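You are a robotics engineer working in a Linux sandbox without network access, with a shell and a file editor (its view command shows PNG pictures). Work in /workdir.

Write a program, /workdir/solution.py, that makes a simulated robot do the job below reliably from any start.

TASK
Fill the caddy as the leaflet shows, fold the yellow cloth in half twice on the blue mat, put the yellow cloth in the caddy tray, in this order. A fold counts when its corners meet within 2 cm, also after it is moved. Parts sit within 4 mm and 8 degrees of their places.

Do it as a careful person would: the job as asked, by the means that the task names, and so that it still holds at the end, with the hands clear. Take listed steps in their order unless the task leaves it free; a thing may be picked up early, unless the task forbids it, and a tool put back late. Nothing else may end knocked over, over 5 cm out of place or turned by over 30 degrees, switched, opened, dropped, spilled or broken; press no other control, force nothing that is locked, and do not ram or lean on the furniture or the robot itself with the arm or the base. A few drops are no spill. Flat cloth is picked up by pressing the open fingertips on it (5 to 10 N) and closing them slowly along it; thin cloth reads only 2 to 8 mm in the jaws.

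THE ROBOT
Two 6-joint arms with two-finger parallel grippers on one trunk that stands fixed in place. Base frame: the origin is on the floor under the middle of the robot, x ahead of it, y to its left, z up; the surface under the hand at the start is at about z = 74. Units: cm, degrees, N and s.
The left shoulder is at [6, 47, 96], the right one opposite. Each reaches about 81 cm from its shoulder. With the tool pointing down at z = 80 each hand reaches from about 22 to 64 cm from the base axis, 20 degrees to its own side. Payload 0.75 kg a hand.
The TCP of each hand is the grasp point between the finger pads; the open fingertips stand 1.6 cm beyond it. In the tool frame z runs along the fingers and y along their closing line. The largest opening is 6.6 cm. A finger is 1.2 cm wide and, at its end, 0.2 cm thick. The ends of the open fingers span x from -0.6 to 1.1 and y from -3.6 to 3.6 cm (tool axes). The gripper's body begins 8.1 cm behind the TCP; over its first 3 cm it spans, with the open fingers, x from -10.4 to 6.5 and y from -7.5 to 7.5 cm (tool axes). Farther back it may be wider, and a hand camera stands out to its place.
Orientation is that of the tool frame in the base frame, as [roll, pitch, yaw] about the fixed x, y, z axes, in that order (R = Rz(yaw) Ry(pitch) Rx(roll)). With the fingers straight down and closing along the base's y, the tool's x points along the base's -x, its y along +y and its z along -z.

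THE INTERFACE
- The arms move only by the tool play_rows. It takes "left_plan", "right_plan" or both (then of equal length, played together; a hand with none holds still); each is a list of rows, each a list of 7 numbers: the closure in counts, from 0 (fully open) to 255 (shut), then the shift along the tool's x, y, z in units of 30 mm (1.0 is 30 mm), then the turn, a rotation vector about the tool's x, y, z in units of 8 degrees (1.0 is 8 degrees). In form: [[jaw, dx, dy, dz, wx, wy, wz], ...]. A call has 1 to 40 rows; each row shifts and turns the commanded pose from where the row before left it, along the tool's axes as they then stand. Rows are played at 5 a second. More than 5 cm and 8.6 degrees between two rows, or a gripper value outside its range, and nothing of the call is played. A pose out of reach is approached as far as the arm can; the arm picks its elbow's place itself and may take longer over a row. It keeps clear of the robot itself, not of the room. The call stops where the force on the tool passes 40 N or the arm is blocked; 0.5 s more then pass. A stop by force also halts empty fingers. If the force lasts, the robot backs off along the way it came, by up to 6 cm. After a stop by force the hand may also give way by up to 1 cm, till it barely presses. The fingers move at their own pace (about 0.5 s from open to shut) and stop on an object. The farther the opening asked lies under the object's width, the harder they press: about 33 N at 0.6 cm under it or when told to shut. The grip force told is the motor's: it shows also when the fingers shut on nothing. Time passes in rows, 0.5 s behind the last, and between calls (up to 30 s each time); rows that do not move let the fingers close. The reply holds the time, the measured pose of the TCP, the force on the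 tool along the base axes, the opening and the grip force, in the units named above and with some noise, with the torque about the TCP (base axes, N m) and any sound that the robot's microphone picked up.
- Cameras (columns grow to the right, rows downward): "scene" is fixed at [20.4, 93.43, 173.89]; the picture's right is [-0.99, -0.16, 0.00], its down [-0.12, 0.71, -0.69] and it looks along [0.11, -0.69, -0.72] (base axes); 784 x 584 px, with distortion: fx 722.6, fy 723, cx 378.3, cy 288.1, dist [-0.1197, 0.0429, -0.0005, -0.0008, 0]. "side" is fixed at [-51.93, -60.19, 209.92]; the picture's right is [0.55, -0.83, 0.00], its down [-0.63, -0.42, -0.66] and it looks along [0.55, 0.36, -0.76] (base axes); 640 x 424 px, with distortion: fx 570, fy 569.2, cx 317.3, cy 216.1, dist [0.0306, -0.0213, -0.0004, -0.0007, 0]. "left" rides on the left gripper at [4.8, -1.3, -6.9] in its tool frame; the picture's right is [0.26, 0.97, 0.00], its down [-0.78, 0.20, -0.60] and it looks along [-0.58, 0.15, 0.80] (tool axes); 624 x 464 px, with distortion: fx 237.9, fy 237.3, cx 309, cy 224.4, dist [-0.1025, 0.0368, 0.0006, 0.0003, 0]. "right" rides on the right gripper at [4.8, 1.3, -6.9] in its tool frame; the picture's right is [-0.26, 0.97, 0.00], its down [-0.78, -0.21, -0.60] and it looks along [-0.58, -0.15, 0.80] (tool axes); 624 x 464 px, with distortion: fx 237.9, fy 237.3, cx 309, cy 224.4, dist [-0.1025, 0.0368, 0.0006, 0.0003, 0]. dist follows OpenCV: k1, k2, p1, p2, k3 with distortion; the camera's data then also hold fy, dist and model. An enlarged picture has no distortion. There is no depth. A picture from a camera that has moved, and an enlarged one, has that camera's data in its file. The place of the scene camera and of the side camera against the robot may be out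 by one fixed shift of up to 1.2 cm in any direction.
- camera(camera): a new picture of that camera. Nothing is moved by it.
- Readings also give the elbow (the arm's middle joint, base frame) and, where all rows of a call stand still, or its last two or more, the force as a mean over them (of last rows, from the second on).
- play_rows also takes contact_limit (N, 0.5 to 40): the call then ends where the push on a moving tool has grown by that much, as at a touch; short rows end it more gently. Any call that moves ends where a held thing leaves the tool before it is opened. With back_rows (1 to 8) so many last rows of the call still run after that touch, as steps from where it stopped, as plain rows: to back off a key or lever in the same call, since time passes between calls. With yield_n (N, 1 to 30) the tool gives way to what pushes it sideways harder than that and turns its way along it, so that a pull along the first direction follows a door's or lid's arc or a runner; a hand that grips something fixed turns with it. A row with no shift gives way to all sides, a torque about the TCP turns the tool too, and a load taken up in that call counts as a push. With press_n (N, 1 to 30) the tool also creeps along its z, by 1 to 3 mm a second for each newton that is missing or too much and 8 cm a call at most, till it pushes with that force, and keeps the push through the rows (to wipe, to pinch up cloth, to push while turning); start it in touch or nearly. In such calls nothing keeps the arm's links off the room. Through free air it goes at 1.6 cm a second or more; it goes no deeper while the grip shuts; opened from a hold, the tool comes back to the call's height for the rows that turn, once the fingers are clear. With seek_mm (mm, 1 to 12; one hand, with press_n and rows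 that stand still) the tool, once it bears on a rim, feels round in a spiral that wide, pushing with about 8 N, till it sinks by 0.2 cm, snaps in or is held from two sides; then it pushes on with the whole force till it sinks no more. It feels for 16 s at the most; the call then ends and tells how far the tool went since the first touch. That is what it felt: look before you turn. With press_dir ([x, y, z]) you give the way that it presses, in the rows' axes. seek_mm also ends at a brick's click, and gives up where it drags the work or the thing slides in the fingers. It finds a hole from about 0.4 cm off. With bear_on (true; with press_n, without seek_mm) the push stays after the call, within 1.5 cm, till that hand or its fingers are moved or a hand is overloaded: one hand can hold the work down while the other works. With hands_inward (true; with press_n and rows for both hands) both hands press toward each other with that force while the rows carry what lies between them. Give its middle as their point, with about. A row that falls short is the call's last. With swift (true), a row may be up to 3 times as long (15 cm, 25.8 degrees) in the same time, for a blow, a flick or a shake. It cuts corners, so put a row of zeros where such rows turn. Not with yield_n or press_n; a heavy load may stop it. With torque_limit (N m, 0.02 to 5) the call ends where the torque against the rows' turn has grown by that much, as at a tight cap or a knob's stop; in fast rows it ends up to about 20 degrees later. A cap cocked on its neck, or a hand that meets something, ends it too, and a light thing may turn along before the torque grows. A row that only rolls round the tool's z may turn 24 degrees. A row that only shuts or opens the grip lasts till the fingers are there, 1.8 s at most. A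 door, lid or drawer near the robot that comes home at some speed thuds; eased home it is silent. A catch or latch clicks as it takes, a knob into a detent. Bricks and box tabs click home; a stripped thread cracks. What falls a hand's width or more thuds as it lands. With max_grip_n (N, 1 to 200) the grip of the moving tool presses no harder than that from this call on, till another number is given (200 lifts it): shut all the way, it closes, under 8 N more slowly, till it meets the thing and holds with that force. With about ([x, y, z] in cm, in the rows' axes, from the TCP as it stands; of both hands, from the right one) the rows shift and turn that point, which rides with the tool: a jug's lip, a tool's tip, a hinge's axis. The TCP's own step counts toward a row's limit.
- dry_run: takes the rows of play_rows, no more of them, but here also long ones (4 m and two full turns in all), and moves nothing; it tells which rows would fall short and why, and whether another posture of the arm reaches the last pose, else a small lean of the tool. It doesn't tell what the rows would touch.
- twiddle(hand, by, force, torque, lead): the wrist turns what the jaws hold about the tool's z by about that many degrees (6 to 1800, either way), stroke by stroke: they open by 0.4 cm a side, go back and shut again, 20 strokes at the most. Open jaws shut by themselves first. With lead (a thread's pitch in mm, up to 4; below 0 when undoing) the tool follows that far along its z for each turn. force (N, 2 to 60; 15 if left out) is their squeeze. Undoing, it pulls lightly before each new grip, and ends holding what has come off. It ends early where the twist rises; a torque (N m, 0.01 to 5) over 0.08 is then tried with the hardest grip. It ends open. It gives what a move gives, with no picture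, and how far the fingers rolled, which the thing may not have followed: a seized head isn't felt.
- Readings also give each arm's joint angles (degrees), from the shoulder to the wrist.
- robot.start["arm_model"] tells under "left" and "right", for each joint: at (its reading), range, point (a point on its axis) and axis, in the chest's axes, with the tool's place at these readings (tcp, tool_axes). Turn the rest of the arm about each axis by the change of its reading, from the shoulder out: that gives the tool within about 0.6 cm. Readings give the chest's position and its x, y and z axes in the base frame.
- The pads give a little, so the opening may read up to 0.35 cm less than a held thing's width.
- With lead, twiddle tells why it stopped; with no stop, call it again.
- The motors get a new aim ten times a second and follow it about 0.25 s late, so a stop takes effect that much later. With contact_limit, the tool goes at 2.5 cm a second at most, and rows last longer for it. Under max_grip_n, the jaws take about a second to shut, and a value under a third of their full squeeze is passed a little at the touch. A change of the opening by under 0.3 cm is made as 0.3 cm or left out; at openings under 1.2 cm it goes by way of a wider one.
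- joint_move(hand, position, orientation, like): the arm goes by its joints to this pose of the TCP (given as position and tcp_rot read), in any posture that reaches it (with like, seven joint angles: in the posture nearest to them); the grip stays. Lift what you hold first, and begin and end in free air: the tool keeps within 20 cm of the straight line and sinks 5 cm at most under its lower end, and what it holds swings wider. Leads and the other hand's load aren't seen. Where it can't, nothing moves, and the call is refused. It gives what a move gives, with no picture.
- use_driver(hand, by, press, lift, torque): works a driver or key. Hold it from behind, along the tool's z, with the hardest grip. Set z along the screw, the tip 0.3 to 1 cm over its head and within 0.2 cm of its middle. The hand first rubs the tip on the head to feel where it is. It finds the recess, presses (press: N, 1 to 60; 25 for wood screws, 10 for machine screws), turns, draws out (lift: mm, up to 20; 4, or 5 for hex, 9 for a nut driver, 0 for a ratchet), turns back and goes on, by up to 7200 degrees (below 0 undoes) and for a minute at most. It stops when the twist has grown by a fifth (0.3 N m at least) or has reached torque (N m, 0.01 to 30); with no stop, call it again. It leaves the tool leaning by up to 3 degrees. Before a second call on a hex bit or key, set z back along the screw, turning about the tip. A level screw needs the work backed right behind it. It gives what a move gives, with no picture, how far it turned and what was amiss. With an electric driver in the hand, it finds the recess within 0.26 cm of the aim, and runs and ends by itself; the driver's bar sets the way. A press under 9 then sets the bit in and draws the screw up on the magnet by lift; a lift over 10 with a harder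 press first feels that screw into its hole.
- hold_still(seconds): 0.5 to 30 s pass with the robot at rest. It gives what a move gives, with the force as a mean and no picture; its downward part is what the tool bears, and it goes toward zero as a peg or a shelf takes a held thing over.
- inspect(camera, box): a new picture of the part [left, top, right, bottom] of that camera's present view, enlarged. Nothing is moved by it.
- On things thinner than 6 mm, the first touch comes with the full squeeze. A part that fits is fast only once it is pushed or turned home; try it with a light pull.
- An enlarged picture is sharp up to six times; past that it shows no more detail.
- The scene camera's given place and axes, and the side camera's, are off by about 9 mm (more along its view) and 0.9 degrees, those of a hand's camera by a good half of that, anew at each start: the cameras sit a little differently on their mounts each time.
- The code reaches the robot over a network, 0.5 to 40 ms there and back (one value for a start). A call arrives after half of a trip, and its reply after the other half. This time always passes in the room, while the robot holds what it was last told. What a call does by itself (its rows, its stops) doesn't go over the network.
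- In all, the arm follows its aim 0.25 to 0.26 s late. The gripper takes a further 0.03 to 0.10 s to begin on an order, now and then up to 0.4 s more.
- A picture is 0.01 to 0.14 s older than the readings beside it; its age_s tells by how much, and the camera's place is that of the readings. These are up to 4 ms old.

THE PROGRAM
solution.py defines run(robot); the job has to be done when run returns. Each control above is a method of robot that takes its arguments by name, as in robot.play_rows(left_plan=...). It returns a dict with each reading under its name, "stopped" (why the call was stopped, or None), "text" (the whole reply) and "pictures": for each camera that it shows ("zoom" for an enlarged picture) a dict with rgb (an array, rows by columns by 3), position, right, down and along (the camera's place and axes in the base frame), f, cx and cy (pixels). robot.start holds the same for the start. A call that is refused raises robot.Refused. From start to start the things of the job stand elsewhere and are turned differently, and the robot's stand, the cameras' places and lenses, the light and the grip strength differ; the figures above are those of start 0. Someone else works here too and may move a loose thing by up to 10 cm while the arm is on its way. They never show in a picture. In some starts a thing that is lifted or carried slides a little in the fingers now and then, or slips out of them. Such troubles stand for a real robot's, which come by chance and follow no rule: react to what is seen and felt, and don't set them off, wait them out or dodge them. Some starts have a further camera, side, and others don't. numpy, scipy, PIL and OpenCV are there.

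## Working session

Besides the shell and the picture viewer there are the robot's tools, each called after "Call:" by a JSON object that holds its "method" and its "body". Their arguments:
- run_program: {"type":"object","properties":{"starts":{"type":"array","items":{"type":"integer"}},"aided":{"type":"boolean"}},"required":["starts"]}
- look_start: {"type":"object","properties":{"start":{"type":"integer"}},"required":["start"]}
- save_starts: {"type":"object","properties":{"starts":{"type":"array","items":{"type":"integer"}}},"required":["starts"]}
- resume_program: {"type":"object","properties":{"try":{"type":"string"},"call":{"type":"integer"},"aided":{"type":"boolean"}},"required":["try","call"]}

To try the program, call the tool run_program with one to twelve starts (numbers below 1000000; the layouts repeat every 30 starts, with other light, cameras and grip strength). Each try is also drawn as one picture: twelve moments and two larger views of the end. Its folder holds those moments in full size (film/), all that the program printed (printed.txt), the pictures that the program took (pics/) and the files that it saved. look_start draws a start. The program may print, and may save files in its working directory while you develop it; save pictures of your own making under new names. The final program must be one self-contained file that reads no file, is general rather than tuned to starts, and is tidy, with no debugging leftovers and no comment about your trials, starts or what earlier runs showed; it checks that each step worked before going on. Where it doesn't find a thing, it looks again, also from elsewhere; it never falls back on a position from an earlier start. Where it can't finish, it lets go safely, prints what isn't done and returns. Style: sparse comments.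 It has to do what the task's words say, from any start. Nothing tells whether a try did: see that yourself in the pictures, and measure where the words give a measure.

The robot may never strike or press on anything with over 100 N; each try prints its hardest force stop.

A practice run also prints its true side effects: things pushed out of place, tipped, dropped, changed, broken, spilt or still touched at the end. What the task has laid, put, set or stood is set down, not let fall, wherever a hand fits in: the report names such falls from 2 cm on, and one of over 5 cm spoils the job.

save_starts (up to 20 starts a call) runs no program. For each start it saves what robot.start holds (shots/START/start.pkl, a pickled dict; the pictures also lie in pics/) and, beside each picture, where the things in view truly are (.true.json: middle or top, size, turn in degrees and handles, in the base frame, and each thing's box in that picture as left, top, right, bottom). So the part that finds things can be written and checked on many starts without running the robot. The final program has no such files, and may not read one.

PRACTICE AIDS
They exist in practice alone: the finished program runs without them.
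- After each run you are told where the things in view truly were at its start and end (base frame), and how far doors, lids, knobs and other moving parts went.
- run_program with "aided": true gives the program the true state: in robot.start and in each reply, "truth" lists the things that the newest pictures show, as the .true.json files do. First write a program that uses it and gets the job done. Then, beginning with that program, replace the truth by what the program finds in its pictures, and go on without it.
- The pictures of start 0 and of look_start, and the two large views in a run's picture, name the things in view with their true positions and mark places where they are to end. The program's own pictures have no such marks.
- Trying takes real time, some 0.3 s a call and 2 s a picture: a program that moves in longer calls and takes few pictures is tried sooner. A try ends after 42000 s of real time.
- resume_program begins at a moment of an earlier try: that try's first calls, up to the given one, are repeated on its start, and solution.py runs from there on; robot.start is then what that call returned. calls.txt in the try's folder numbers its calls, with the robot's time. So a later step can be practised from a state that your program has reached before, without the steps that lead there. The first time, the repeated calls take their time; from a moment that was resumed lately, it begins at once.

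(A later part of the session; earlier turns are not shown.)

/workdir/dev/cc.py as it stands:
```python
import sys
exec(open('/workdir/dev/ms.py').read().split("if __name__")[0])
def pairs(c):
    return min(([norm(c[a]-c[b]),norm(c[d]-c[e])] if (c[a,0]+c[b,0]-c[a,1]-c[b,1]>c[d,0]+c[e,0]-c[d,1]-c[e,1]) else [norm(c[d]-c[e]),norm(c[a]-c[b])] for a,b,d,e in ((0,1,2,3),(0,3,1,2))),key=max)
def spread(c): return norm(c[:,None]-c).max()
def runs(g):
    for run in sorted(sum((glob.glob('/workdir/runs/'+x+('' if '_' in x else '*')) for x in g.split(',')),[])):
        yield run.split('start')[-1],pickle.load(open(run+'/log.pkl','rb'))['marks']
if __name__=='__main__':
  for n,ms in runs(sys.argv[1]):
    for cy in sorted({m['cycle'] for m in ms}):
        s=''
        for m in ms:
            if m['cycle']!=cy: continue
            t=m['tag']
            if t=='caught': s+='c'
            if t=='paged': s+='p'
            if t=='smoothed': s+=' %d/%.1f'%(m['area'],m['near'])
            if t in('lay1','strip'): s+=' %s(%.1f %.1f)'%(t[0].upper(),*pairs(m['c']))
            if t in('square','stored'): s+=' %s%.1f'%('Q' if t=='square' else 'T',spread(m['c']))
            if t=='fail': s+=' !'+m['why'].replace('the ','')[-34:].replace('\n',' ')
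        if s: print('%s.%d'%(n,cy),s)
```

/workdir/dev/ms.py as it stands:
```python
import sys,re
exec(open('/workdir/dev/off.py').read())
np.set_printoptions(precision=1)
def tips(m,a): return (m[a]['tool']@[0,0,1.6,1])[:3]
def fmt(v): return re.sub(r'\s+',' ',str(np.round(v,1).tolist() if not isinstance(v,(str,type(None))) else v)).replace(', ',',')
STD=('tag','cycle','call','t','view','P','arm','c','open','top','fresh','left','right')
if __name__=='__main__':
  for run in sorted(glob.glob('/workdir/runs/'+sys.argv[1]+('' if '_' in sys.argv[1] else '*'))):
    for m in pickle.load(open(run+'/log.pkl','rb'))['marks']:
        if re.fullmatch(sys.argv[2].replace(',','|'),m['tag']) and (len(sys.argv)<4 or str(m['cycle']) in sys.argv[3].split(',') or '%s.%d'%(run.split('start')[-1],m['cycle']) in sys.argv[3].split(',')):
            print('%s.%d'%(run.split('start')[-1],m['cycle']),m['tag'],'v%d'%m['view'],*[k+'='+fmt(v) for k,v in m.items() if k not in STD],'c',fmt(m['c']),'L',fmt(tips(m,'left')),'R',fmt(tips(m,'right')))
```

Call:
{"method": "run_program", "body": {"starts": [124,128,126,118,121,103,110,113,119,120,107,101], "aided": true}}

```text
start 124: the program ran to its end; ended at 997 s after 595 calls; force stops 0; side effects: none; picture: runs/132_start124/film.png
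truly, at the start (base frame, cm): air duster middle [30.9, 6.4, 79.9], turned -169.0 degrees; putty pot middle [33.5, -8.3, 76.8], turned -43.0 degrees; screen spray middle [32.1, -14.6, 79.3], turned -85.0 degrees; swab tube middle [24.3, 12.5, 78.0], turned -15.0 degrees; keyboard brush middle [29.7, -1.9, 77.8], turned 179.0 degrees; yellow cloth middle [47.7, 37.2, 76.3], its own corners [[36.9, 38.8, 75.5], [40.6, 37.3, 74.3], [51.1, 27.3, 74.3], [47.4, 45.8, 75.0]], 25% lying open; blue mat top [40.6, 37.5, 74.2], turned -82.0 degrees; caddy tray top [47.7, 3.1, 74.4], turned -82.0 degrees; caddy middle [50.7, 3.6, 75.5], turned -82.0 degrees
truly, at the end (base frame, cm): air duster middle [59.0, 5.7, 80.3], turned -140.0 degrees; putty pot middle [60.0, 0.4, 77.2], turned 68.0 degrees; screen spray middle [61.0, -4.3, 79.7], turned -125.0 degrees; swab tube middle [61.9, -8.6, 78.4], turned -88.0 degrees; keyboard brush middle [62.6, -12.3, 78.2], turned 178.0 degrees; yellow cloth middle [38.5, 25.1, 75.2], its own corners [[39.0, 16.2, 75.0], [28.7, 18.2, 74.3], [46.7, 41.0, 74.3], [30.6, 31.3, 75.3]], 40% lying open; blue mat top [40.6, 37.5, 74.2], turned -82.0 degrees; caddy tray top [47.6, -5.4, 74.4], turned -79.0 degrees; caddy middle [50.6, -4.8, 75.5], turned -79.0 degrees; blue staff t-shirt middle [55.8, -57.0, 76.4], its own corners (two of the hem, then the upper outer ends) [[49.2, -35.0, 74.2], [59.7, -50.9, 74.1], [65.8, -70.4, 74.1], [60.1, -40.5, 74.8]], the middle of its top edge [67.0, -69.2, 74.2], 25% lying open; fan carton middle [30.3, 69.8, 75.2], turned -75.0 degrees
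truly, parts that move: white spares box right front ear turns from 90 (shut) to 0 (open) degrees: -0 at the start, -0 to -0 on the way, -0 at the end; white spares box right side turns from 90 (shut) to 0 (open) degrees: 0 at the start, 0 to 0 on the way, 0 at the end; white spares box right lid wing turns from 90 (shut) to 0 (open) degrees: 0 at the start, 0 to 0 on the way, 0 at the end; white spares box right back ear turns from 90 (shut) to 0 (open) degrees: 0 at the start, 0 to 0 on the way, 0 at the end; white spares box inner wall turns from 90 (shut) to 0 (open) degrees: 0 at the start, 0 to 0 on the way, 0 at the end; white spares box wall top turns from 90 (shut) to 0 (open) degrees: -0 at the start, -0 to -0 on the way, -0 at the end; white spares box front wall turns from 90 (shut) to 0 (open) degrees: -0 at the start, -0 to -0 on the way, -0 at the end
t 997.1 2335

start 128: the program ran to its end; ended at 1015 s after 637 calls; force stops 2, the hardest at 46 N; side effects: none; picture: runs/132_start128/film.png
truly, at the start (base frame, cm): air duster middle [28.9, 11.2, 79.9], turned -105.0 degrees; putty pot middle [24.7, -6.8, 76.8], turned -75.0 degrees; screen spray middle [31.2, -12.2, 79.3], turned -167.0 degrees; swab tube middle [28.7, 5.0, 78.0], turned -26.0 degrees; keyboard brush middle [26.8, 0.4, 77.8], turned -142.0 degrees; yellow cloth middle [44.9, 35.7, 76.0], its own corners [[33.6, 37.0, 74.7], [38.2, 33.6, 74.3], [49.9, 26.7, 74.3], [51.2, 46.8, 77.8]], 29% lying open; blue mat top [46.5, 36.4, 74.2], turned -100.0 degrees; caddy tray top [42.3, 1.6, 74.4], turned -100.0 degrees; caddy middle [45.3, 1.1, 75.5], turned -100.0 degrees; fan carton middle [47.0, 70.3, 75.2], turned -93.0 degrees; paste carton middle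 [58.9, 68.7, 75.1], turned -16.0 degrees; leaflet middle [79.3, 19.6, 87.3], turned -90.0 degrees
truly, at the end (base frame, cm): air duster middle [54.5, 1.5, 80.3], turned -83.0 degrees; putty pot middle [53.6, -3.8, 77.2], turned 74.0 degrees; screen spray middle [52.8, -8.5, 79.7], turned -177.0 degrees; swab tube middle [52.0, -12.8, 78.4], turned -35.0 degrees; keyboard brush middle [42.7, -20.9, 75.1], turned -143.0 degrees; yellow cloth middle [45.1, 15.3, 75.5], its own corners [[43.0, 16.3, 74.1], [53.4, 12.5, 75.0], [26.2, 13.8, 75.2], [53.9, 10.5, 74.6]], 28% lying open; blue mat top [46.5, 36.4, 74.2], turned -100.0 degrees; caddy tray top [39.8, -4.8, 74.4], turned -99.0 degrees; caddy middle [42.8, -5.3, 75.5], turned -99.0 degrees; blue staff t-shirt middle [30.9, -58.0, 76.4], its own corners (two of the hem, then the upper outer ends) [[31.6, -35.0, 74.2], [36.6, -53.5, 74.1], [36.1, -73.9, 74.1], [40.3, -43.7, 74.8]], the middle of its top edge [37.7, -73.1, 74.2], 25% lying open; fan carton middle [47.0, 70.3, 75.2], turned -93.0 degrees
truly, parts that move: white spares box right front ear turns from 90 (shut) to 0 (open) degrees: -0 at the start, -0 to -0 on the way, -0 at the end; white spares box right side turns from 90 (shut) to 0 (open) degrees: 0 at the start, 0 to 0 on the way, 0 at the end; white spares box right lid wing turns from 90 (shut) to 0 (open) degrees: 0 at the start, 0 to 0 on the way, 0 at the end; white spares box right back ear turns from 90 (shut) to 0 (open) degrees: 0 at the start, 0 to 0 on the way, 0 at the end; white spares box lid turns from 90 (shut) to 0 (open) degrees: 0 at the start, 0 to 0 on the way, 0 at the end; white spares box inner wall turns from 90 (shut) to 0 (open) degrees: 0 at the start, 0 to 0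 on the way, 0 at the end; white spares box wall top turns from 90 (shut) to 0 (open) degrees: -0 at the start, -0 to -0 on the way, -0 at the end; white spares box front wall turns from 90 (shut) to 0 (open) degrees: -0 at the start, -0 to -0 on the way, -0 at the end
t 1014.9 2374

start 126: the program ran to its end; ended at 975 s after 579 calls; force stops 0; side effects: none; picture: runs/132_start126/film.png
truly, at the start (base frame, cm): air duster middle [31.4, 1.4, 79.9], turned -31.0 degrees; putty pot middle [34.0, -15.3, 76.8], turned -171.0 degrees; screen spray middle [36.0, -21.6, 79.3], turned 27.0 degrees; swab tube middle [30.2, -9.0, 78.0], turned -1.0 degrees; keyboard brush middle [35.0, -4.8, 77.8], turned 59.0 degrees; yellow cloth middle [45.2, 31.4, 76.4], its own corners [[35.2, 30.7, 75.1], [40.5, 28.3, 74.3], [52.5, 22.4, 74.3], [43.4, 40.6, 74.3]], 22% lying open; blue mat top [39.3, 29.8, 74.2], turned -76.0 degrees; caddy tray top [50.0, -3.6, 74.4], turned -76.0 degrees; caddy middle [52.9, -2.9, 75.5], turned -76.0 degrees; leaflet middle [80.7, 15.6, 87.3], turned -73.0 degrees
truly, at the end (base frame, cm): air duster middle [59.7, 3.3, 80.3], turned -8.0 degrees; putty pot middle [61.1, -1.9, 77.2], turned -146.0 degrees; screen spray middle [62.3, -6.6, 79.7], turned 2.0 degrees; swab tube middle [63.5, -10.8, 78.4], turned -19.0 degrees; keyboard brush middle [64.4, -14.4, 78.2], turned 94.0 degrees; yellow cloth middle [49.2, -9.0, 75.1], its own corners [[43.3, -1.1, 75.2], [43.6, -2.2, 75.8], [42.4, -1.5, 74.5], [42.8, -1.0, 75.1]], 25% lying open; blue mat top [39.3, 29.8, 74.2], turned -76.0 degrees; caddy tray top [49.0, -8.6, 74.4], turned -75.0 degrees; fan carton middle [25.7, 60.9, 75.2], turned -69.0 degrees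; paste carton middle [37.2, 64.3, 75.1], turned 8.0 degrees; caddy middle [51.9, -7.8, 75.5], turned -75.0 degrees; white spares box right side middle [28.5, 70.5, 74.1], turned to 0.0 degrees (shut 90.0, open 0.0); white spares box right front ear middle [19.0, 68.1, 74.1], turned to -0.0 degrees (shut 90.0, open 0.0); white spares box right back ear middle [37.7, 72.9, 74.1], turned to 0.0 degrees (shut 90.0, open 0.0)
truly, parts that move: white spares box right front ear turns from 90 (shut) to 0 (open) degrees: -0 at the start, -0 to -0 on the way, -0 at the end; white spares box right side turns from 90 (shut) to 0 (open) degrees: 0 at the start, 0 to 0 on the way, 0 at the end; white spares box right lid wing turns from 90 (shut) to 0 (open) degrees: 0 at the start, 0 to 0 on the way, 0 at the end; white spares box right back ear turns from 90 (shut) to 0 (open) degrees: 0 at the start, 0 to 0 on the way, 0 at the end; white spares box wall top turns from 90 (shut) to 0 (open) degrees: -0 at the start, -0 to -0 on the way, -0 at the end; white spares box inner wall turns from 90 (shut) to 0 (open) degrees: 0 at the start, 0 to 0 on the way, 0 at the end; white spares box front wall turns from 90 (shut) to 0 (open) degrees: -0 at the start, -0 to -0 on the way, -0 at the end; white spares box back wall turns from 90 (shut) to 0 (open) degrees: -0 at the start, -0 to -0 on the way, -0 at the end
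t 975.4 2515

start 118: the program ran to its end; ended at 816 s after 474 calls; force stops 0; side effects: screen cloth is still touched; picture: runs/132_start118/film.png
truly, at the start (base frame, cm): air duster middle [40.6, 4.6, 79.9], turned 163.0 degrees; putty pot middle [31.5, -14.0, 76.8], turned 180.0 degrees; screen spray middle [37.8, -17.7, 79.3], turned 122.0 degrees; swab tube middle [35.3, 0.0, 78.0], turned -108.0 degrees; keyboard brush middle [40.1, -6.1, 77.8], turned -96.0 degrees; yellow cloth middle [61.2, 35.5, 76.1], its own corners [[50.3, 36.9, 75.3], [54.7, 33.0, 74.3], [67.8, 27.2, 74.3], [67.8, 46.5, 77.9]], 28% lying open; blue mat top [59.4, 29.0, 74.2], turned -101.0 degrees; caddy tray top [54.7, -5.7, 74.4], turned -101.0 degrees; caddy middle [57.6, -6.3, 75.5], turned -101.0 degrees
truly, at the end (base frame, cm): air duster middle [65.4, -3.4, 80.3], turned 62.0 degrees; putty pot middle [64.2, -8.7, 77.2], turned -80.0 degrees; screen spray middle [63.1, -13.3, 79.7], turned 117.0 degrees; swab tube middle [62.1, -17.5, 78.4], turned -120.0 degrees; keyboard brush middle [61.1, -21.1, 78.2], turned -34.0 degrees; yellow cloth middle [46.1, 9.8, 74.8], its own corners [[40.5, 0.9, 76.0], [40.1, 1.1, 75.9], [39.9, 4.9, 75.1], [40.4, 4.8, 75.3]], 28% lying open; blue mat top [59.4, 29.0, 74.2], turned -101.0 degrees; caddy tray top [50.3, -8.6, 74.4], turned -104.0 degrees; caddy middle [53.2, -9.3, 75.5], turned -104.0 degrees; blue staff t-shirt middle [42.3, -65.1, 76.4], its own corners (two of the hem, then the upper outer ends) [[43.4, -42.1, 74.2], [48.1, -60.7, 74.1], [47.4, -81.0, 74.1], [51.9, -51.0, 74.8]], the middle of its top edge [48.9, -80.3, 74.2], 25% lying open; leaflet middle [91.0, 12.6, 87.3],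 turned -113.0 degrees
truly, parts that move: white spares box right front ear turns from 90 (shut) to 0 (open) degrees: -0 at the start, -0 to -0 on the way, -0 at the end; white spares box right side turns from 90 (shut) to 0 (open) degrees: 0 at the start, 0 to 0 on the way, 0 at the end; white spares box right back ear turns from 90 (shut) to 0 (open) degrees: 0 at the start, 0 to 0 on the way, 0 at the end; white spares box right lid wing turns from 90 (shut) to 0 (open) degrees: 0 at the start, 0 to 0 on the way, 0 at the end; white spares box inner wall turns from 90 (shut) to 0 (open) degrees: 0 at the start, 0 to 0 on the way, 0 at the end; white spares box wall top turns from 90 (shut) to 0 (open) degrees: -0 at the start, -0 to -0 on the way, -0 at the end; white spares box front wall turns from 90 (shut) to 0 (open) degrees: -0 at the start, -0 to -0 on the way, -0 at the end; white spares box back wall turns from 90 (shut) to 0 (open) degrees: -0 at the start, -0 to -0 on the way, -0 at the end
t 815.5 2203

start 121: the program ran to its end; ended at 960 s after 575 calls; force stops 0; side effects: none; picture: runs/132_start121/film.png
truly, at the start (base frame, cm): air duster middle [43.4, -20.6, 79.9], turned -82.0 degrees; putty pot middle [45.1, -33.1, 76.8], turned -88.0 degrees; screen spray middle [52.8, -33.4, 79.3], turned 40.0 degrees; swab tube middle [39.1, -12.0, 78.0], turned -59.0 degrees; keyboard brush middle [43.0, -28.3, 77.8], turned 9.0 degrees; yellow cloth middle [47.4, 23.9, 76.2], its own corners [[37.0, 26.2, 75.0], [43.4, 20.9, 74.3], [56.2, 17.1, 74.4], [48.8, 34.7, 74.3]], 23% lying open; blue mat top [48.1, 17.8, 74.2], turned -76.0 degrees; caddy tray top [58.6, -15.7, 74.4], turned -76.0 degrees; caddy middle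 [61.5, -14.9, 75.5], turned -76.0 degrees
truly, at the end (base frame, cm): air duster middle [67.0, -5.8, 80.3], turned -65.0 degrees; putty pot middle [68.1, -11.0, 77.2], turned -110.0 degrees; screen spray middle [69.0, -15.9, 79.7], turned 68.0 degrees; swab tube middle [69.8, -20.0, 78.4], turned -44.0 degrees; keyboard brush middle [70.5, -23.8, 78.2], turned 49.0 degrees; yellow cloth middle [40.8, 7.3, 74.6], its own corners [[33.1, 11.5, 74.9], [39.0, 18.8, 74.3], [39.5, 19.4, 75.0], [33.3, 11.9, 74.3]], 34% lying open; blue mat top [48.1, 17.8, 74.2], turned -76.0 degrees; caddy tray top [55.5, -16.9, 74.4], turned -79.0 degrees; caddy middle [58.4, -16.3, 75.5], turned -79.0 degrees; leaflet middle [83.4, 9.1, 87.3], turned -77.0 degrees
truly, parts that move: white spares box right front ear turns from 90 (shut) to 0 (open) degrees: -0 at the start, -0 to -0 on the way, -0 at the end; white spares box right side turns from 90 (shut) to 0 (open) degrees: 0 at the start, 0 to 0 on the way, 0 at the end; white spares box right lid wing turns from 90 (shut) to 0 (open) degrees: 0 at the start, 0 to 0 on the way, 0 at the end; white spares box front wall turns from 90 (shut) to 0 (open) degrees: -0 at the start, -0 to -0 on the way, -0 at the end; white spares box wall top turns from 90 (shut) to 0 (open) degrees: -0 at the start, -0 to -0 on the way, -0 at the end; white spares box inner wall turns from 90 (shut) to 0 (open) degrees: 0 at the start, 0 to 0 on the way, 0 at the end; white spares box back wall turns from 90 (shut) to 0 (open) degrees: -0 at the start, -0 to -0 on the way, -0 at the end; white spares box right back ear turns from 90 (shut) to 0 (open) degrees: 0 at the start, 0 to 0 on the way, 0 at the end
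t 960.3 2558

start 103: the program ran to its end; ended at 811 s after 481 calls; force stops 0; side effects: none; picture: runs/132_start103/film.png
truly, at the start (base frame, cm): air duster middle [31.7, -14.7, 79.9], turned -84.0 degrees; putty pot middle [32.6, -31.0, 76.8], turned -88.0 degrees; screen spray middle [40.3, -36.9, 79.3], turned -111.0 degrees; swab tube middle [24.0, -6.7, 78.0], turned 34.0 degrees; keyboard brush middle [33.7, -25.5, 77.8], turned -45.0 degrees; yellow cloth middle [41.1, 19.3, 76.0], its own corners [[30.6, 17.9, 75.0], [35.1, 17.9, 74.3], [48.8, 14.7, 74.3], [41.2, 24.6, 76.3]], 27% lying open; blue mat top [40.6, 14.6, 74.2], turned -80.0 degrees; caddy tray top [48.5, -19.5, 74.4], turned -80.0 degrees; caddy middle [51.4, -19.0, 75.5], turned -80.0 degrees
truly, at the end (base frame, cm): air duster middle [60.1, -10.1, 80.3], turned -102.0 degrees; putty pot middle [61.0, -15.5, 77.2], turned -61.0 degrees; screen spray middle [61.6, -20.2, 79.7], turned -62.0 degrees; swab tube middle [62.2, -24.6, 78.4], turned -45.0 degrees; keyboard brush middle [62.7, -28.4, 78.2], turned -2.0 degrees; yellow cloth middle [38.7, 11.2, 75.2], its own corners [[45.4, 26.2, 75.5], [27.3, 3.3, 74.7], [41.1, 12.9, 75.2], [30.2, 17.2, 75.7]], 42% lying open; blue mat top [40.6, 14.6, 74.2], turned -80.0 degrees; caddy tray top [48.1, -20.5, 74.4], turned -82.0 degrees; caddy middle [51.0, -20.1, 75.5], turned -82.0 degrees; fan carton middle [29.6, 46.7, 75.2], turned -73.0 degrees; paste carton middle [41.4, 49.2, 75.1], turned 4.0 degrees; white spares box right front ear middle [23.6, 54.5, 74.1], turned to -0.0 degrees (shut 90.0, open 0.0)
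truly, parts that move: white spares box right front ear turns from 90 (shut) to 0 (open) degrees: -0 at the start, -0 to -0 on the way, -0 at the end; white spares box right side turns from 90 (shut) to 0 (open) degrees: 0 at the start, 0 to 0 on the way, 0 at the end; white spares box right lid wing turns from 90 (shut) to 0 (open) degrees: 0 at the start, 0 to 0 on the way, 0 at the end; white spares box right back ear turns from 90 (shut) to 0 (open) degrees: 0 at the start, 0 to 0 on the way, 0 at the end; white spares box front wall turns from 90 (shut) to 0 (open) degrees: -0 at the start, -0 to -0 on the way, -0 at the end; white spares box back wall turns from 90 (shut) to 0 (open) degrees: -0 at the start, -0 to -0 on the way, -0 at the end; white spares box wall top turns from 90 (shut) to 0 (open) degrees: -0 at the start, -0 to -0 on the way, -0 at the end
t 810.7 2289

start 110: the program ran to its end; ended at 990 s after 596 calls; force stops 0; side effects: none; picture: runs/132_start110/film.png
truly, at the start (base frame, cm): air duster middle [35.7, -24.6, 79.9], turned -168.0 degrees; putty pot middle [32.3, -34.0, 76.8], turned 2.0 degrees; screen spray middle [33.6, -47.2, 79.3], turned -149.0 degrees; swab tube middle [34.5, -18.5, 78.0], turned 20.0 degrees; keyboard brush middle [31.7, -42.0, 77.8], turned -128.0 degrees; yellow cloth middle [49.1, 0.5, 76.3], its own corners [[39.1, -1.0, 74.9], [44.5, -3.0, 74.3], [57.3, -6.6, 74.3], [45.6, 6.9, 75.6]], 22% lying open; blue mat top [46.2, 3.7, 74.2], turned -86.0 degrees; caddy tray top [50.5, -31.1, 74.4], turned -86.0 degrees; caddy middle [53.5, -30.9, 75.5], turned -86.0 degrees; fan carton middle [38.5, 36.8, 75.2], turned -79.0 degrees
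truly, at the end (base frame, cm): air duster middle [63.3, -23.3, 80.3], turned 148.0 degrees; putty pot middle [63.5, -28.6, 77.2], turned 72.0 degrees; screen spray middle [63.8, -33.4, 79.7], turned -26.0 degrees; swab tube middle [64.0, -37.8, 78.4], turned 54.0 degrees; keyboard brush middle [64.2, -41.6, 78.2], turned -20.0 degrees; yellow cloth middle [41.2, 4.9, 75.2], its own corners [[30.5, -4.0, 74.3], [47.6, 19.8, 74.3], [27.5, 7.4, 76.7], [43.0, 6.7, 74.6]], 39% lying open; blue mat top [46.2, 3.7, 74.2], turned -86.0 degrees; caddy tray top [50.3, -32.5, 74.4], turned -87.0 degrees; caddy middle [53.3, -32.3, 75.5], turned -87.0 degrees; fan carton middle [38.5, 36.8, 75.2], turned -79.0 degrees; paste carton middle [50.4, 38.0, 75.1], turned -2.0 degrees; white spares box right front ear middle [33.3, 45.1, 74.1], turned to -0.0 degrees (shut 90.0, open 0.0); white spares box right side middle [43.0, 45.8, 74.1], turned to 0.0 degrees (shut 90.0, open 0.0)
truly, parts that move: white spares box right front ear turns from 90 (shut) to 0 (open) degrees: -0 at the start, -0 to -0 on the way, -0 at the end; white spares box right side turns from 90 (shut) to 0 (open) degrees: 0 at the start, 0 to 0 on the way, 0 at the end; white spares box right back ear turns from 90 (shut) to 0 (open) degrees: 0 at the start, 0 to 0 on the way, 0 at the end; white spares box right lid wing turns from 90 (shut) to 0 (open) degrees: 0 at the start, 0 to 0 on the way, 0 at the end; white spares box front wall turns from 90 (shut) to 0 (open) degrees: -0 at the start, -0 to -0 on the way, -0 at the end; white spares box wall top turns from 90 (shut) to 0 (open) degrees: -0 at the start, -0 to -0 on the way, -0 at the end; white spares box inner wall turns from 90 (shut) to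 0 (open) degrees: 0 at the start, 0 to 0 on the way, 0 at the end; white spares box back wall turns from 90 (shut) to 0 (open) degrees: -0 at the start, -0 to -0 on the way, -0 at the end
t 990.0 2600

start 113: the program ran to its end; ended at 1175 s after 723 calls; force stops 0; side effects: none; picture: runs/132_start113/film.png
truly, at the start (base frame, cm): air duster middle [30.3, -11.2, 79.9], turned 129.0 degrees; putty pot middle [30.6, -30.8, 76.8], turned 172.0 degrees; screen spray middle [34.1, -36.9, 79.3], turned -57.0 degrees; swab tube middle [23.8, -13.3, 78.0], turned 5.0 degrees; keyboard brush middle [30.5, -21.3, 77.8], turned 1.0 degrees; yellow cloth middle [45.4, 8.2, 76.4], its own corners [[37.2, 12.5, 77.4], [40.2, 7.2, 74.3], [52.4, -0.6, 74.3], [43.5, 14.7, 74.3]], 20% lying open; blue mat top [39.5, 12.9, 74.2], turned -80.0 degrees; caddy tray top [47.4, -21.2, 74.4], turned -80.0 degrees; caddy middle [50.4, -20.7, 75.5], turned -80.0 degrees
truly, at the end (base frame, cm): air duster middle [59.1, -12.0, 80.3], turned 105.0 degrees; putty pot middle [59.7, -17.4, 77.2], turned -59.0 degrees; screen spray middle [60.3, -22.2, 79.7], turned -3.0 degrees; swab tube middle [61.1, -26.4, 78.4], turned 102.0 degrees; keyboard brush middle [61.6, -30.2, 78.2], turned 49.0 degrees; yellow cloth middle [38.5, 7.1, 74.8], its own corners [[37.0, 3.9, 74.5], [25.7, 0.1, 74.3], [40.3, 25.5, 74.6], [26.1, 10.4, 75.2]], 50% lying open; blue mat top [39.5, 12.9, 74.2], turned -80.0 degrees; caddy tray top [46.9, -22.4, 74.4], turned -82.0 degrees; caddy middle [49.9, -22.0, 75.5], turned -82.0 degrees; fan carton middle [28.3, 45.0, 75.2], turned -73.0 degrees; paste carton middle [40.1, 47.5, 75.1], turned 4.0 degrees; white spares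 box right front ear middle [22.3, 52.8, 74.1], turned to -0.0 degrees (shut 90.0, open 0.0)
truly, parts that move: white spares box right front ear turns from 90 (shut) to 0 (open) degrees: -0 at the start, -0 to -0 on the way, -0 at the end; white spares box right side turns from 90 (shut) to 0 (open) degrees: 0 at the start, 0 to 0 on the way, 0 at the end; white spares box right lid wing turns from 90 (shut) to 0 (open) degrees: 0 at the start, 0 to 0 on the way, 0 at the end; white spares box right back ear turns from 90 (shut) to 0 (open) degrees: 0 at the start, 0 to 0 on the way, 0 at the end; white spares box front wall turns from 90 (shut) to 0 (open) degrees: -0 at the start, -0 to -0 on the way, -0 at the end; white spares box wall top turns from 90 (shut) to 0 (open) degrees: -0 at the start, -0 to -0 on the way, -0 at the end; white spares box inner wall turns from 90 (shut) to 0 (open) degrees: 0 at the start, 0 to 0 on the way, 0 at the end; white spares box back wall turns from 90 (shut) to 0 (open) degrees: -0 at the start, -0 to -0 on the way, -0 at the end
t 1174.5 2973

start 119: the program ran to its end; ended at 937 s after 570 calls; force stops 0; side effects: none; picture: runs/132_start119/film.png
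truly, at the start (base frame, cm): air duster middle [28.9, -9.0, 79.9], turned -76.0 degrees; putty pot middle [31.5, -18.4, 76.8], turned 123.0 degrees; screen spray middle [34.2, -28.0, 79.3], turned -165.0 degrees; swab tube middle [24.1, -13.1, 78.0], turned -136.0 degrees; keyboard brush middle [42.9, -28.9, 77.8], turned -133.0 degrees; yellow cloth middle [41.2, 26.8, 76.4], its own corners [[31.8, 26.5, 74.4], [37.7, 25.1, 74.3], [49.1, 18.6, 74.3], [37.8, 37.9, 74.3]], 20% lying open; blue mat top [35.2, 23.2, 74.2], turned -77.0 degrees; caddy tray top [45.3, -10.4, 74.4], turned -77.0 degrees; caddy middle [48.2, -9.7, 75.5], turned -77.0 degrees; leaflet middle [73.4, 13.4, 87.3], turned -68.0 degrees
truly, at the end (base frame, cm): air duster middle [56.0, 0.2, 80.3], turned -33.0 degrees; putty pot middle [57.0, -5.2, 77.2], turned 1.0 degrees; screen spray middle [58.1, -9.6, 79.7], turned -136.0 degrees; swab tube middle [59.1, -14.0, 78.4], turned 140.0 degrees; keyboard brush middle [60.0, -17.6, 78.2], turned -81.0 degrees; yellow cloth middle [39.5, 18.8, 75.1], its own corners [[31.5, 4.3, 76.1], [40.0, 30.7, 74.3], [25.5, 23.7, 75.5], [39.2, 28.7, 74.6]], 34% lying open; caddy tray top [44.7, -11.1, 74.4], turned -77.0 degrees; caddy middle [47.6, -10.4, 75.5], turned -77.0 degrees; fan carton middle [22.0, 54.5, 75.2], turned -70.0 degrees; paste carton middle [33.6, 57.7, 75.1], turned 7.0 degrees; white spares box right side middle [25.0, 64.1, 74.1], turned to 0.0 degrees (shut 90.0, open 0.0)
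truly, parts that move: white spares box right side turns from 90 (shut) to 0 (open) degrees: 0 at the start, 0 to 0 on the way, 0 at the end; white spares box right back ear turns from 90 (shut) to 0 (open) degrees: 0 at the start, 0 to 0 on the way, 0 at the end; white spares box front wall turns from 90 (shut) to 0 (open) degrees: -0 at the start, -0 to -0 on the way, -0 at the end; white spares box inner wall turns from 90 (shut) to 0 (open) degrees: 0 at the start, 0 to 0 on the way, 0 at the end; white spares box right lid wing turns from 90 (shut) to 0 (open) degrees: 0 at the start, 0 to 0 on the way, 0 at the end; white spares box back wall turns from 90 (shut) to 0 (open) degrees: -0 at the start, -0 to -0 on the way, -0 at the end; white spares box right front ear turns from 90 (shut) to 0 (open) degrees: -0 at the start, -0 to -0 on the way, -0 at the end
t 936.9 2476

start 120: the program ran to its end; ended at 1392 s after 882 calls; force stops 10, the hardest at 50 N; side effects: none; picture: runs/132_start120/film.png
truly, at the start (base frame, cm): air duster middle [32.5, -5.3, 79.9], turned -26.0 degrees; putty pot middle [27.5, -19.3, 76.8], turned 145.0 degrees; screen spray middle [33.4, -12.1, 79.3], turned 169.0 degrees; swab tube middle [28.5, -10.8, 78.0], turned -97.0 degrees; keyboard brush middle [26.7, -27.7, 77.8], turned -112.0 degrees; yellow cloth middle [53.8, 16.8, 76.0], its own corners [[41.8, 19.5, 75.6], [45.9, 15.8, 74.3], [55.4, 5.0, 74.3], [58.7, 21.7, 77.6]], 29% lying open; blue mat top [50.5, 17.5, 74.2], turned -100.0 degrees; caddy tray top [46.5, -17.3, 74.4], turned -100.0 degrees; caddy middle [49.5, -17.8, 75.5], turned -100.0 degrees; leaflet middle [77.9, -18.1, 87.3], turned -106.0 degrees
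truly, at the end (base frame, cm): air duster middle [60.4, -8.8, 80.3], turned -79.0 degrees; putty pot middle [59.8, -14.2, 77.2], turned 115.0 degrees; screen spray middle [59.3, -19.0, 79.7], turned -123.0 degrees; swab tube middle [58.8, -23.2, 78.4], turned -70.0 degrees; keyboard brush middle [58.2, -27.2, 78.2], turned 63.0 degrees; yellow cloth middle [45.5, 15.1, 75.2], its own corners [[33.1, 21.5, 74.7], [51.8, 23.3, 74.5], [32.7, 5.4, 75.0], [53.0, 26.5, 74.9]], 33% lying open; blue mat top [50.5, 17.5, 74.2], turned -100.0 degrees; caddy tray top [46.1, -15.9, 74.4], turned -97.0 degrees; caddy middle [49.1, -16.3, 75.5], turned -97.0 degrees; fan carton middle [50.7, 51.4, 75.2], turned -93.0 degrees
truly, parts that move: white spares box right front ear turns from 90 (shut) to 0 (open) degrees: -0 at the start, -0 to -0 on the way, -0 at the end; white spares box right side turns from 90 (shut) to 0 (open) degrees: 0 at the start, 0 to 0 on the way, 0 at the end; white spares box right lid wing turns from 90 (shut) to 0 (open) degrees: 0 at the start, 0 to 0 on the way, 0 at the end; white spares box inner wall turns from 90 (shut) to 0 (open) degrees: 0 at the start, 0 to 0 on the way, 0 at the end; white spares box wall top turns from 90 (shut) to 0 (open) degrees: -0 at the start, -0 to -0 on the way, -0 at the end; white spares box front wall turns from 90 (shut) to 0 (open) degrees: -0 at the start, -0 to -0 on the way, -0 at the end; white spares box right back ear turns from 90 (shut) to 0 (open) degrees: 0 at the start, 0 to 0 on the way, 0 at the end; white spares box back wall turns from 90 (shut) to 0 (open) degrees: -0 at the start, -0 to -0 on the way, -0 at the end
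Traceback (most recent call last):
  File "solution.py", line 2118, in run
    try: Filling(table).fill()
         ~~~~~~~~~~~~~~~~~~~^^
  File "solution.py", line 1174, in fill
    raise Trouble(f"the {item.name} is not in its well")
<run_path>.Trouble: the keyboard brush is not in its well

t 1391.5 2816

start 107: the program ran to its end; ended at 926 s after 542 calls; force stops 0; side effects: none; picture: runs/132_start107/film.png
truly, at the start (base frame, cm): air duster middle [32.4, -8.8, 79.9], turned -108.0 degrees; putty pot middle [33.6, -28.7, 76.8], turned 134.0 degrees; screen spray middle [41.7, -27.7, 79.3], turned 14.0 degrees; swab tube middle [32.8, -1.0, 78.0], turned -93.0 degrees; keyboard brush middle [29.1, -15.8, 77.8], turned 123.0 degrees; yellow cloth middle [44.3, 20.0, 76.4], its own corners [[36.6, 22.3, 74.5], [38.8, 20.0, 74.5], [46.3, 10.3, 74.6], [44.3, 30.5, 74.4]], 22% lying open; blue mat top [42.6, 24.2, 74.2], turned -82.0 degrees; caddy tray top [49.7, -10.1, 74.4], turned -82.0 degrees; caddy middle [52.7, -9.7, 75.5], turned -82.0 degrees
truly, at the end (base frame, cm): air duster middle [61.1, -0.8, 80.3], turned 145.0 degrees; putty pot middle [61.6, -6.3, 77.2], turned 111.0 degrees; screen spray middle [62.2, -11.1, 79.7], turned 62.0 degrees; swab tube middle [62.7, -15.3, 78.4], turned -86.0 degrees; keyboard brush middle [63.1, -19.1, 78.2], turned 108.0 degrees; yellow cloth middle [49.3, -11.4, 75.0], its own corners [[44.7, -2.5, 74.5], [45.0, -2.4, 74.6], [45.0, -2.5, 74.8], [44.7, -3.3, 75.4]], 25% lying open; blue mat top [42.6, 24.2, 74.2], turned -82.0 degrees; caddy tray top [48.7, -11.0, 74.4], turned -83.0 degrees; fan carton middle [32.2, 56.5, 75.2], turned -75.0 degrees; white spares box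 right front ear middle [26.3, 64.5, 74.1], turned to -0.0 degrees (shut 90.0, open 0.0); paste carton middle [44.0, 58.8, 75.1], turned 2.0 degrees; caddy middle [51.7, -10.7, 75.5], turned -83.0 degrees; white spares box right side middle [36.0, 65.9, 74.1], turned to 0.0 degrees (shut 90.0, open 0.0); white spares box right back ear middle [45.4, 67.3, 74.1], turned to 0.0 degrees (shut 90.0, open 0.0); white spares box front wall middle [24.7, 76.7, 74.1], turned to -0.0 degrees (shut 90.0, open 0.0); white spares box wall top middle [22.3, 76.3, 74.1], turned to -0.0 degrees (shut 90.0, open 0.0)
truly, parts that move: white spares box right front ear turns from 90 (shut) to 0 (open) degrees: -0 at the start, -0 to -0 on the way, -0 at the end; white spares box right side turns from 90 (shut) to 0 (open) degrees: 0 at the start, 0 to 0 on the way, 0 at the end; white spares box right lid wing turns from 90 (shut) to 0 (open) degrees: 0 at the start, 0 to 0 on the way, 0 at the end; white spares box right back ear turns from 90 (shut) to 0 (open) degrees: 0 at the start, 0 to 0 on the way, 0 at the end; white spares box inner wall turns from 90 (shut) to 0 (open) degrees: 0 at the start, 0 to 0 on the way, 0 at the end; white spares box wall top turns from 90 (shut) to 0 (open) degrees: -0 at the start, -0 to -0 on the way, -0 at the end; white spares box front wall turns from 90 (shut) to 0 (open) degrees: -0 at the start, -0 to -0 on the way, -0 at the end; white spares box back wall turns from 90 (shut) to 0 (open) degrees: -0 at the start, -0 to -0 on the way, -0 at the end
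t 926.2 2429

start 101: the program ran to its end; ended at 814 s after 493 calls; force stops 0; side effects: none; picture: runs/132_start101/film.png
truly, at the start (base frame, cm): air duster middle [38.8, -24.4, 79.9], turned 76.0 degrees; putty pot middle [39.4, -8.6, 76.8], turned -136.0 degrees; screen spray middle [41.1, -0.7, 79.3], turned -78.0 degrees; swab tube middle [35.9, 2.3, 78.0], turned -124.0 degrees; keyboard brush middle [37.3, -17.9, 77.8], turned -148.0 degrees; yellow cloth middle [63.8, 25.8, 75.9], its own corners [[53.5, 27.2, 74.7], [58.4, 25.2, 74.4], [64.2, 15.4, 74.3], [68.6, 38.9, 74.4]], 29% lying open; blue mat top [56.0, 25.0, 74.2], turned -95.0 degrees; caddy tray top [54.7, -10.0, 74.4], turned -95.0 degrees; caddy middle [57.7, -10.3, 75.5], turned -95.0 degrees
truly, at the end (base frame, cm): air duster middle [65.5, -5.1, 80.3], turned 36.0 degrees; putty pot middle [64.7, -10.5, 77.2], turned -88.0 degrees; screen spray middle [64.0, -15.2, 79.7], turned -144.0 degrees; swab tube middle [63.6, -19.5, 78.4], turned -132.0 degrees; keyboard brush middle [63.1, -23.3, 78.2], turned -69.0 degrees; yellow cloth middle [52.7, 26.9, 75.0], its own corners [[38.5, 36.1, 74.6], [64.2, 30.7, 74.3], [43.3, 15.4, 74.3], [60.7, 38.6, 74.3]], 45% lying open; blue mat top [56.0, 25.0, 74.2], turned -95.0 degrees; caddy tray top [51.0, -12.0, 74.4], turned -97.0 degrees; fan carton middle [53.7, 58.9, 75.2], turned -88.0 degrees; caddy middle [54.0, -12.4, 75.5], turned -97.0 degrees; paste carton middle [65.7, 58.2, 75.1], turned -11.0 degrees; white spares box right front ear middle [49.8, 68.0, 74.1], turned to -0.0 degrees (shut 90.0, open 0.0); white spares box right side middle [59.6, 67.0, 74.1], turned to 0.0 degrees (shut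 90.0, open 0.0)
truly, parts that move: white spares box right front ear turns from 90 (shut) to 0 (open) degrees: -0 at the start, -0 to -0 on the way, -0 at the end; white spares box right side turns from 90 (shut) to 0 (open) degrees: 0 at the start, 0 to 0 on the way, 0 at the end; white spares box right back ear turns from 90 (shut) to 0 (open) degrees: 0 at the start, 0 to 0 on the way, 0 at the end; white spares box right lid wing turns from 90 (shut) to 0 (open) degrees: 0 at the start, 0 to 0 on the way, 0 at the end; white spares box inner wall turns from 90 (shut) to 0 (open) degrees: 0 at the start, 0 to 0 on the way, 0 at the end; white spares box wall top turns from 90 (shut) to 0 (open) degrees: -0 at the start, -0 to -0 on the way, -0 at the end; white spares box front wall turns from 90 (shut) to 0 (open) degrees: -0 at the start, -0 to -0 on the way, -0 at the end; white spares box back wall turns from 90 (shut) to 0 (open) degrees: -0 at the start, -0 to -0 on the way, -0 at the end
t 813.7 2139
```

```bash
cd /workdir; python3 dev/cc.py 132 | cut -c1-230
```

```text
101.1 ccp !hand does not get hold of a corner
101.2 ccp !right hand does not hold cloth
103.1 ccp !hand does not get hold of a corner
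103.2 ccp !hand does not get hold of a corner
107.1 cc !hands do not both hold cloth
107.2 ccp 98/0.7 L(0.7 1.2) S(0.8 1.0) Q1.2 Q1.2 T1.2
110.1 ccp !hand does not get hold of a corner
110.2 cc !hands do not both hold cloth
110.3 ccp !hand does not get hold of a corner
113.1 ccp !hand does not get hold of a corner
113.2 ccp !hand does not get hold of a corner
118.1 ccp 100/0.6 L(0.5 0.4) S(0.8 4.2) Q4.0 !must be a list of 1 to 40 entries 
119.1 cc !hands do not both hold cloth
119.2 ccp !hand does not get hold of a corner
119.3 ccp !hand does not get hold of a corner
120.1 cc !hands do not both hold cloth
120.2 ccp 91/3.3 89/2.9 !hand does not get hold of a corner
121.1 cc !hands do not both hold cloth
121.2 ccp 98/0.6 L(1.1 0.9) S(1.2 0.7) Q10.3 Q10.2 !second fold is not even
124.1 cc !hands do not both hold cloth
124.2  !cloth could not be picked up
124.3  !left hand does not hold cloth
124.4 cc !hands do not both hold cloth
124.5 ccp !hand does not get hold of a corner
126.1 cc !hands do not both hold cloth
126.2 ccp 99/0.5 L(1.0 0.9) S(1.6 1.1) Q2.4 Q2.4 T1.9
128.1 cc !hands do not both hold cloth
128.2 ccp !hands do not both hold cloth
128.3 ccp !left hand does not hold cloth
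```

```bash
cd /workdir
for s in 107 110 119 120 121 126; do grep -E "MARK (length|caught|stretched|fail)" runs/132_start$s/log.txt | head -5 | cut -c1-130| sed 's/np.float64//g' | tr '\n' ' '; echo; done; python3 dev/ms.py 132 fail | grep "both hold" | cut -c1-220
```

```text
[237 355 550] MARK length 0.33 6.58 {'length': (24.472662469696413)} [249 379 661] MARK caught 0.33 0.20 {'gap': (2.0)} [258 394 720] MARK length 6.56 0.20 {'length': (33.41192533671944)} [268 406 755] MARK caught 0.15 0.20 {'gap': (1.5)} [275 422 807] MARK fail 0.15 0.20 {'why': 'the hands do not both hold the cloth'} 
[249 371 583] MARK length 0.42 6.57 {'length': (29.35279816385968)} [259 391 680] MARK caught 0.40 0.20 {'gap': (2.0)} [268 406 741] MARK length 6.57 0.20 {'length': (34.7736042944256)} [278 420 794] MARK caught 0.20 0.20 {'gap': (2.0)} [284 434 847] MARK stretched 0.20 0.20 {'before': (38.566340186487786), 'span': (39.79674252556277)} 
[261 387 569] MARK length 0.19 6.55 {'length': (34.420214688502604)} [272 403 624] MARK caught 0.17 0.05 {'gap': (0.5)} [281 418 676] MARK length 6.60 0.05 {'length': (32.838699990091)} [293 431 715] MARK caught 0.14 0.05 {'gap': (1.4000000000000001)} [300 448 774] MARK fail 0.14 0.05 {'why': 'the hands do not both hold the cloth'} 
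[467 656 869] MARK length 0.31 6.55 {'length': (25.951389913101718)} [477 668 924] MARK caught 0.34 0.00 {'gap': (0.0)} [486 683 989] MARK length 6.61 0.00 {'length': (32.74202578427488)} [496 695 1026] MARK caught 0.14 0.00 {'gap': (1.4000000000000001)} [503 711 1085] MARK fail 0.14 0.00 {'why': 'the hands do not both hold the cloth'} 
[246 372 543] MARK length 0.27 6.59 {'length': (28.52225718744866)} [256 384 591] MARK caught 0.27 0.16 {'gap': (1.6)} [265 399 650] MARK length 6.59 0.16 {'length': (36.452738585909394)} [275 412 691] MARK caught 0.20 0.16 {'gap': (2.0)} [281 424 743] MARK fail 0.20 0.16 {'why': 'the hands do not both hold the cloth'} 
[271 417 581] MARK length 0.12 6.59 {'length': (32.19324669272612)} [281 432 635] MARK caught 0.12 0.08 {'gap': (0.8)} [290 447 689] MARK length 6.59 0.08 {'length': (31.939445191840914)} [302 461 737] MARK caught 0.16 0.08 {'gap': (1.6)} [309 477 801] MARK fail 0.16 0.08 {'why': 'the hands do not both hold the cloth'} 
107.1 fail v80 why=the hands do not both hold the cloth c [[25.8,-14.6,115.6],[25.0,8.4,98.8],[26.1,29.1,117.7],[27.6,7.8,98.6]] L [27.0,28.1,114.4] R [26.4,-14.0,113.8]
110.2 fail v138 why=the hands do not both hold the cloth c [[22.1,6.6,100.5],[26.7,-15.9,116.1],[24.4,7.0,98.2],[26.7,28.1,117.6]] L [26.2,27.2,114.1] R [26.3,-13.8,113.9]
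119.1 fail v83 why=the hands do not both hold the cloth c [[27.1,-15.5,115.0],[27.1,6.6,101.1],[26.0,28.9,118.4],[26.1,7.7,100.0]] L [26.2,27.8,115.3] R [26.7,-13.4,113.8]
120.1 fail v113 why=the hands do not both hold the cloth c [[26.5,28.2,116.1],[25.7,6.4,98.5],[26.0,-15.7,117.3],[26.3,5.9,98.6]] L [26.5,27.8,114.0] R [26.3,-13.7,114.2]
121.1 fail v84 why=the hands do not both hold the cloth c [[26.1,28.5,116.0],[24.1,6.3,99.5],[26.2,-15.6,113.7],[26.8,7.4,96.3]] L [26.1,26.7,114.4] R [26.4,-14.7,113.8]
124.1 fail v93 why=the hands do not both hold the cloth c [[28.1,-16.5,88.9],[26.8,-15.5,117.0],[21.5,-19.1,90.9],[26.4,-2.0,78.4]] L [26.2,27.7,114.4] R [26.5,-14.6,114.2]
124.4 fail v137 why=the hands do not both hold the cloth c [[24.2,-10.8,86.2],[22.0,-14.3,75.6],[28.0,-11.5,88.7],[26.8,-15.8,113.3]] L [26.1,27.6,114.5] R [26.5,-14.5,114.0]
126.1 fail v90 why=the hands do not both hold the cloth c [[26.5,-13.5,111.9],[27.0,10.2,96.6],[26.7,30.7,115.0],[27.4,9.4,100.8]] L [26.8,27.8,114.9] R [26.3,-13.1,113.9]
128.1 fail v103 why=the hands do not both hold the cloth c [[26.6,28.9,116.5],[25.6,6.2,99.2],[26.4,-15.6,116.9],[27.3,6.2,99.3]] L [26.4,27.2,113.8] R [26.3,-14.0,114.1]
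128.2 fail v146 why=the hands do not both hold the cloth c [[26.6,26.6,113.5],[25.6,30.2,88.4],[28.4,22.0,74.3],[24.3,27.3,85.0]] L [26.9,24.0,113.6] R [26.4,-9.6,114.1]
```

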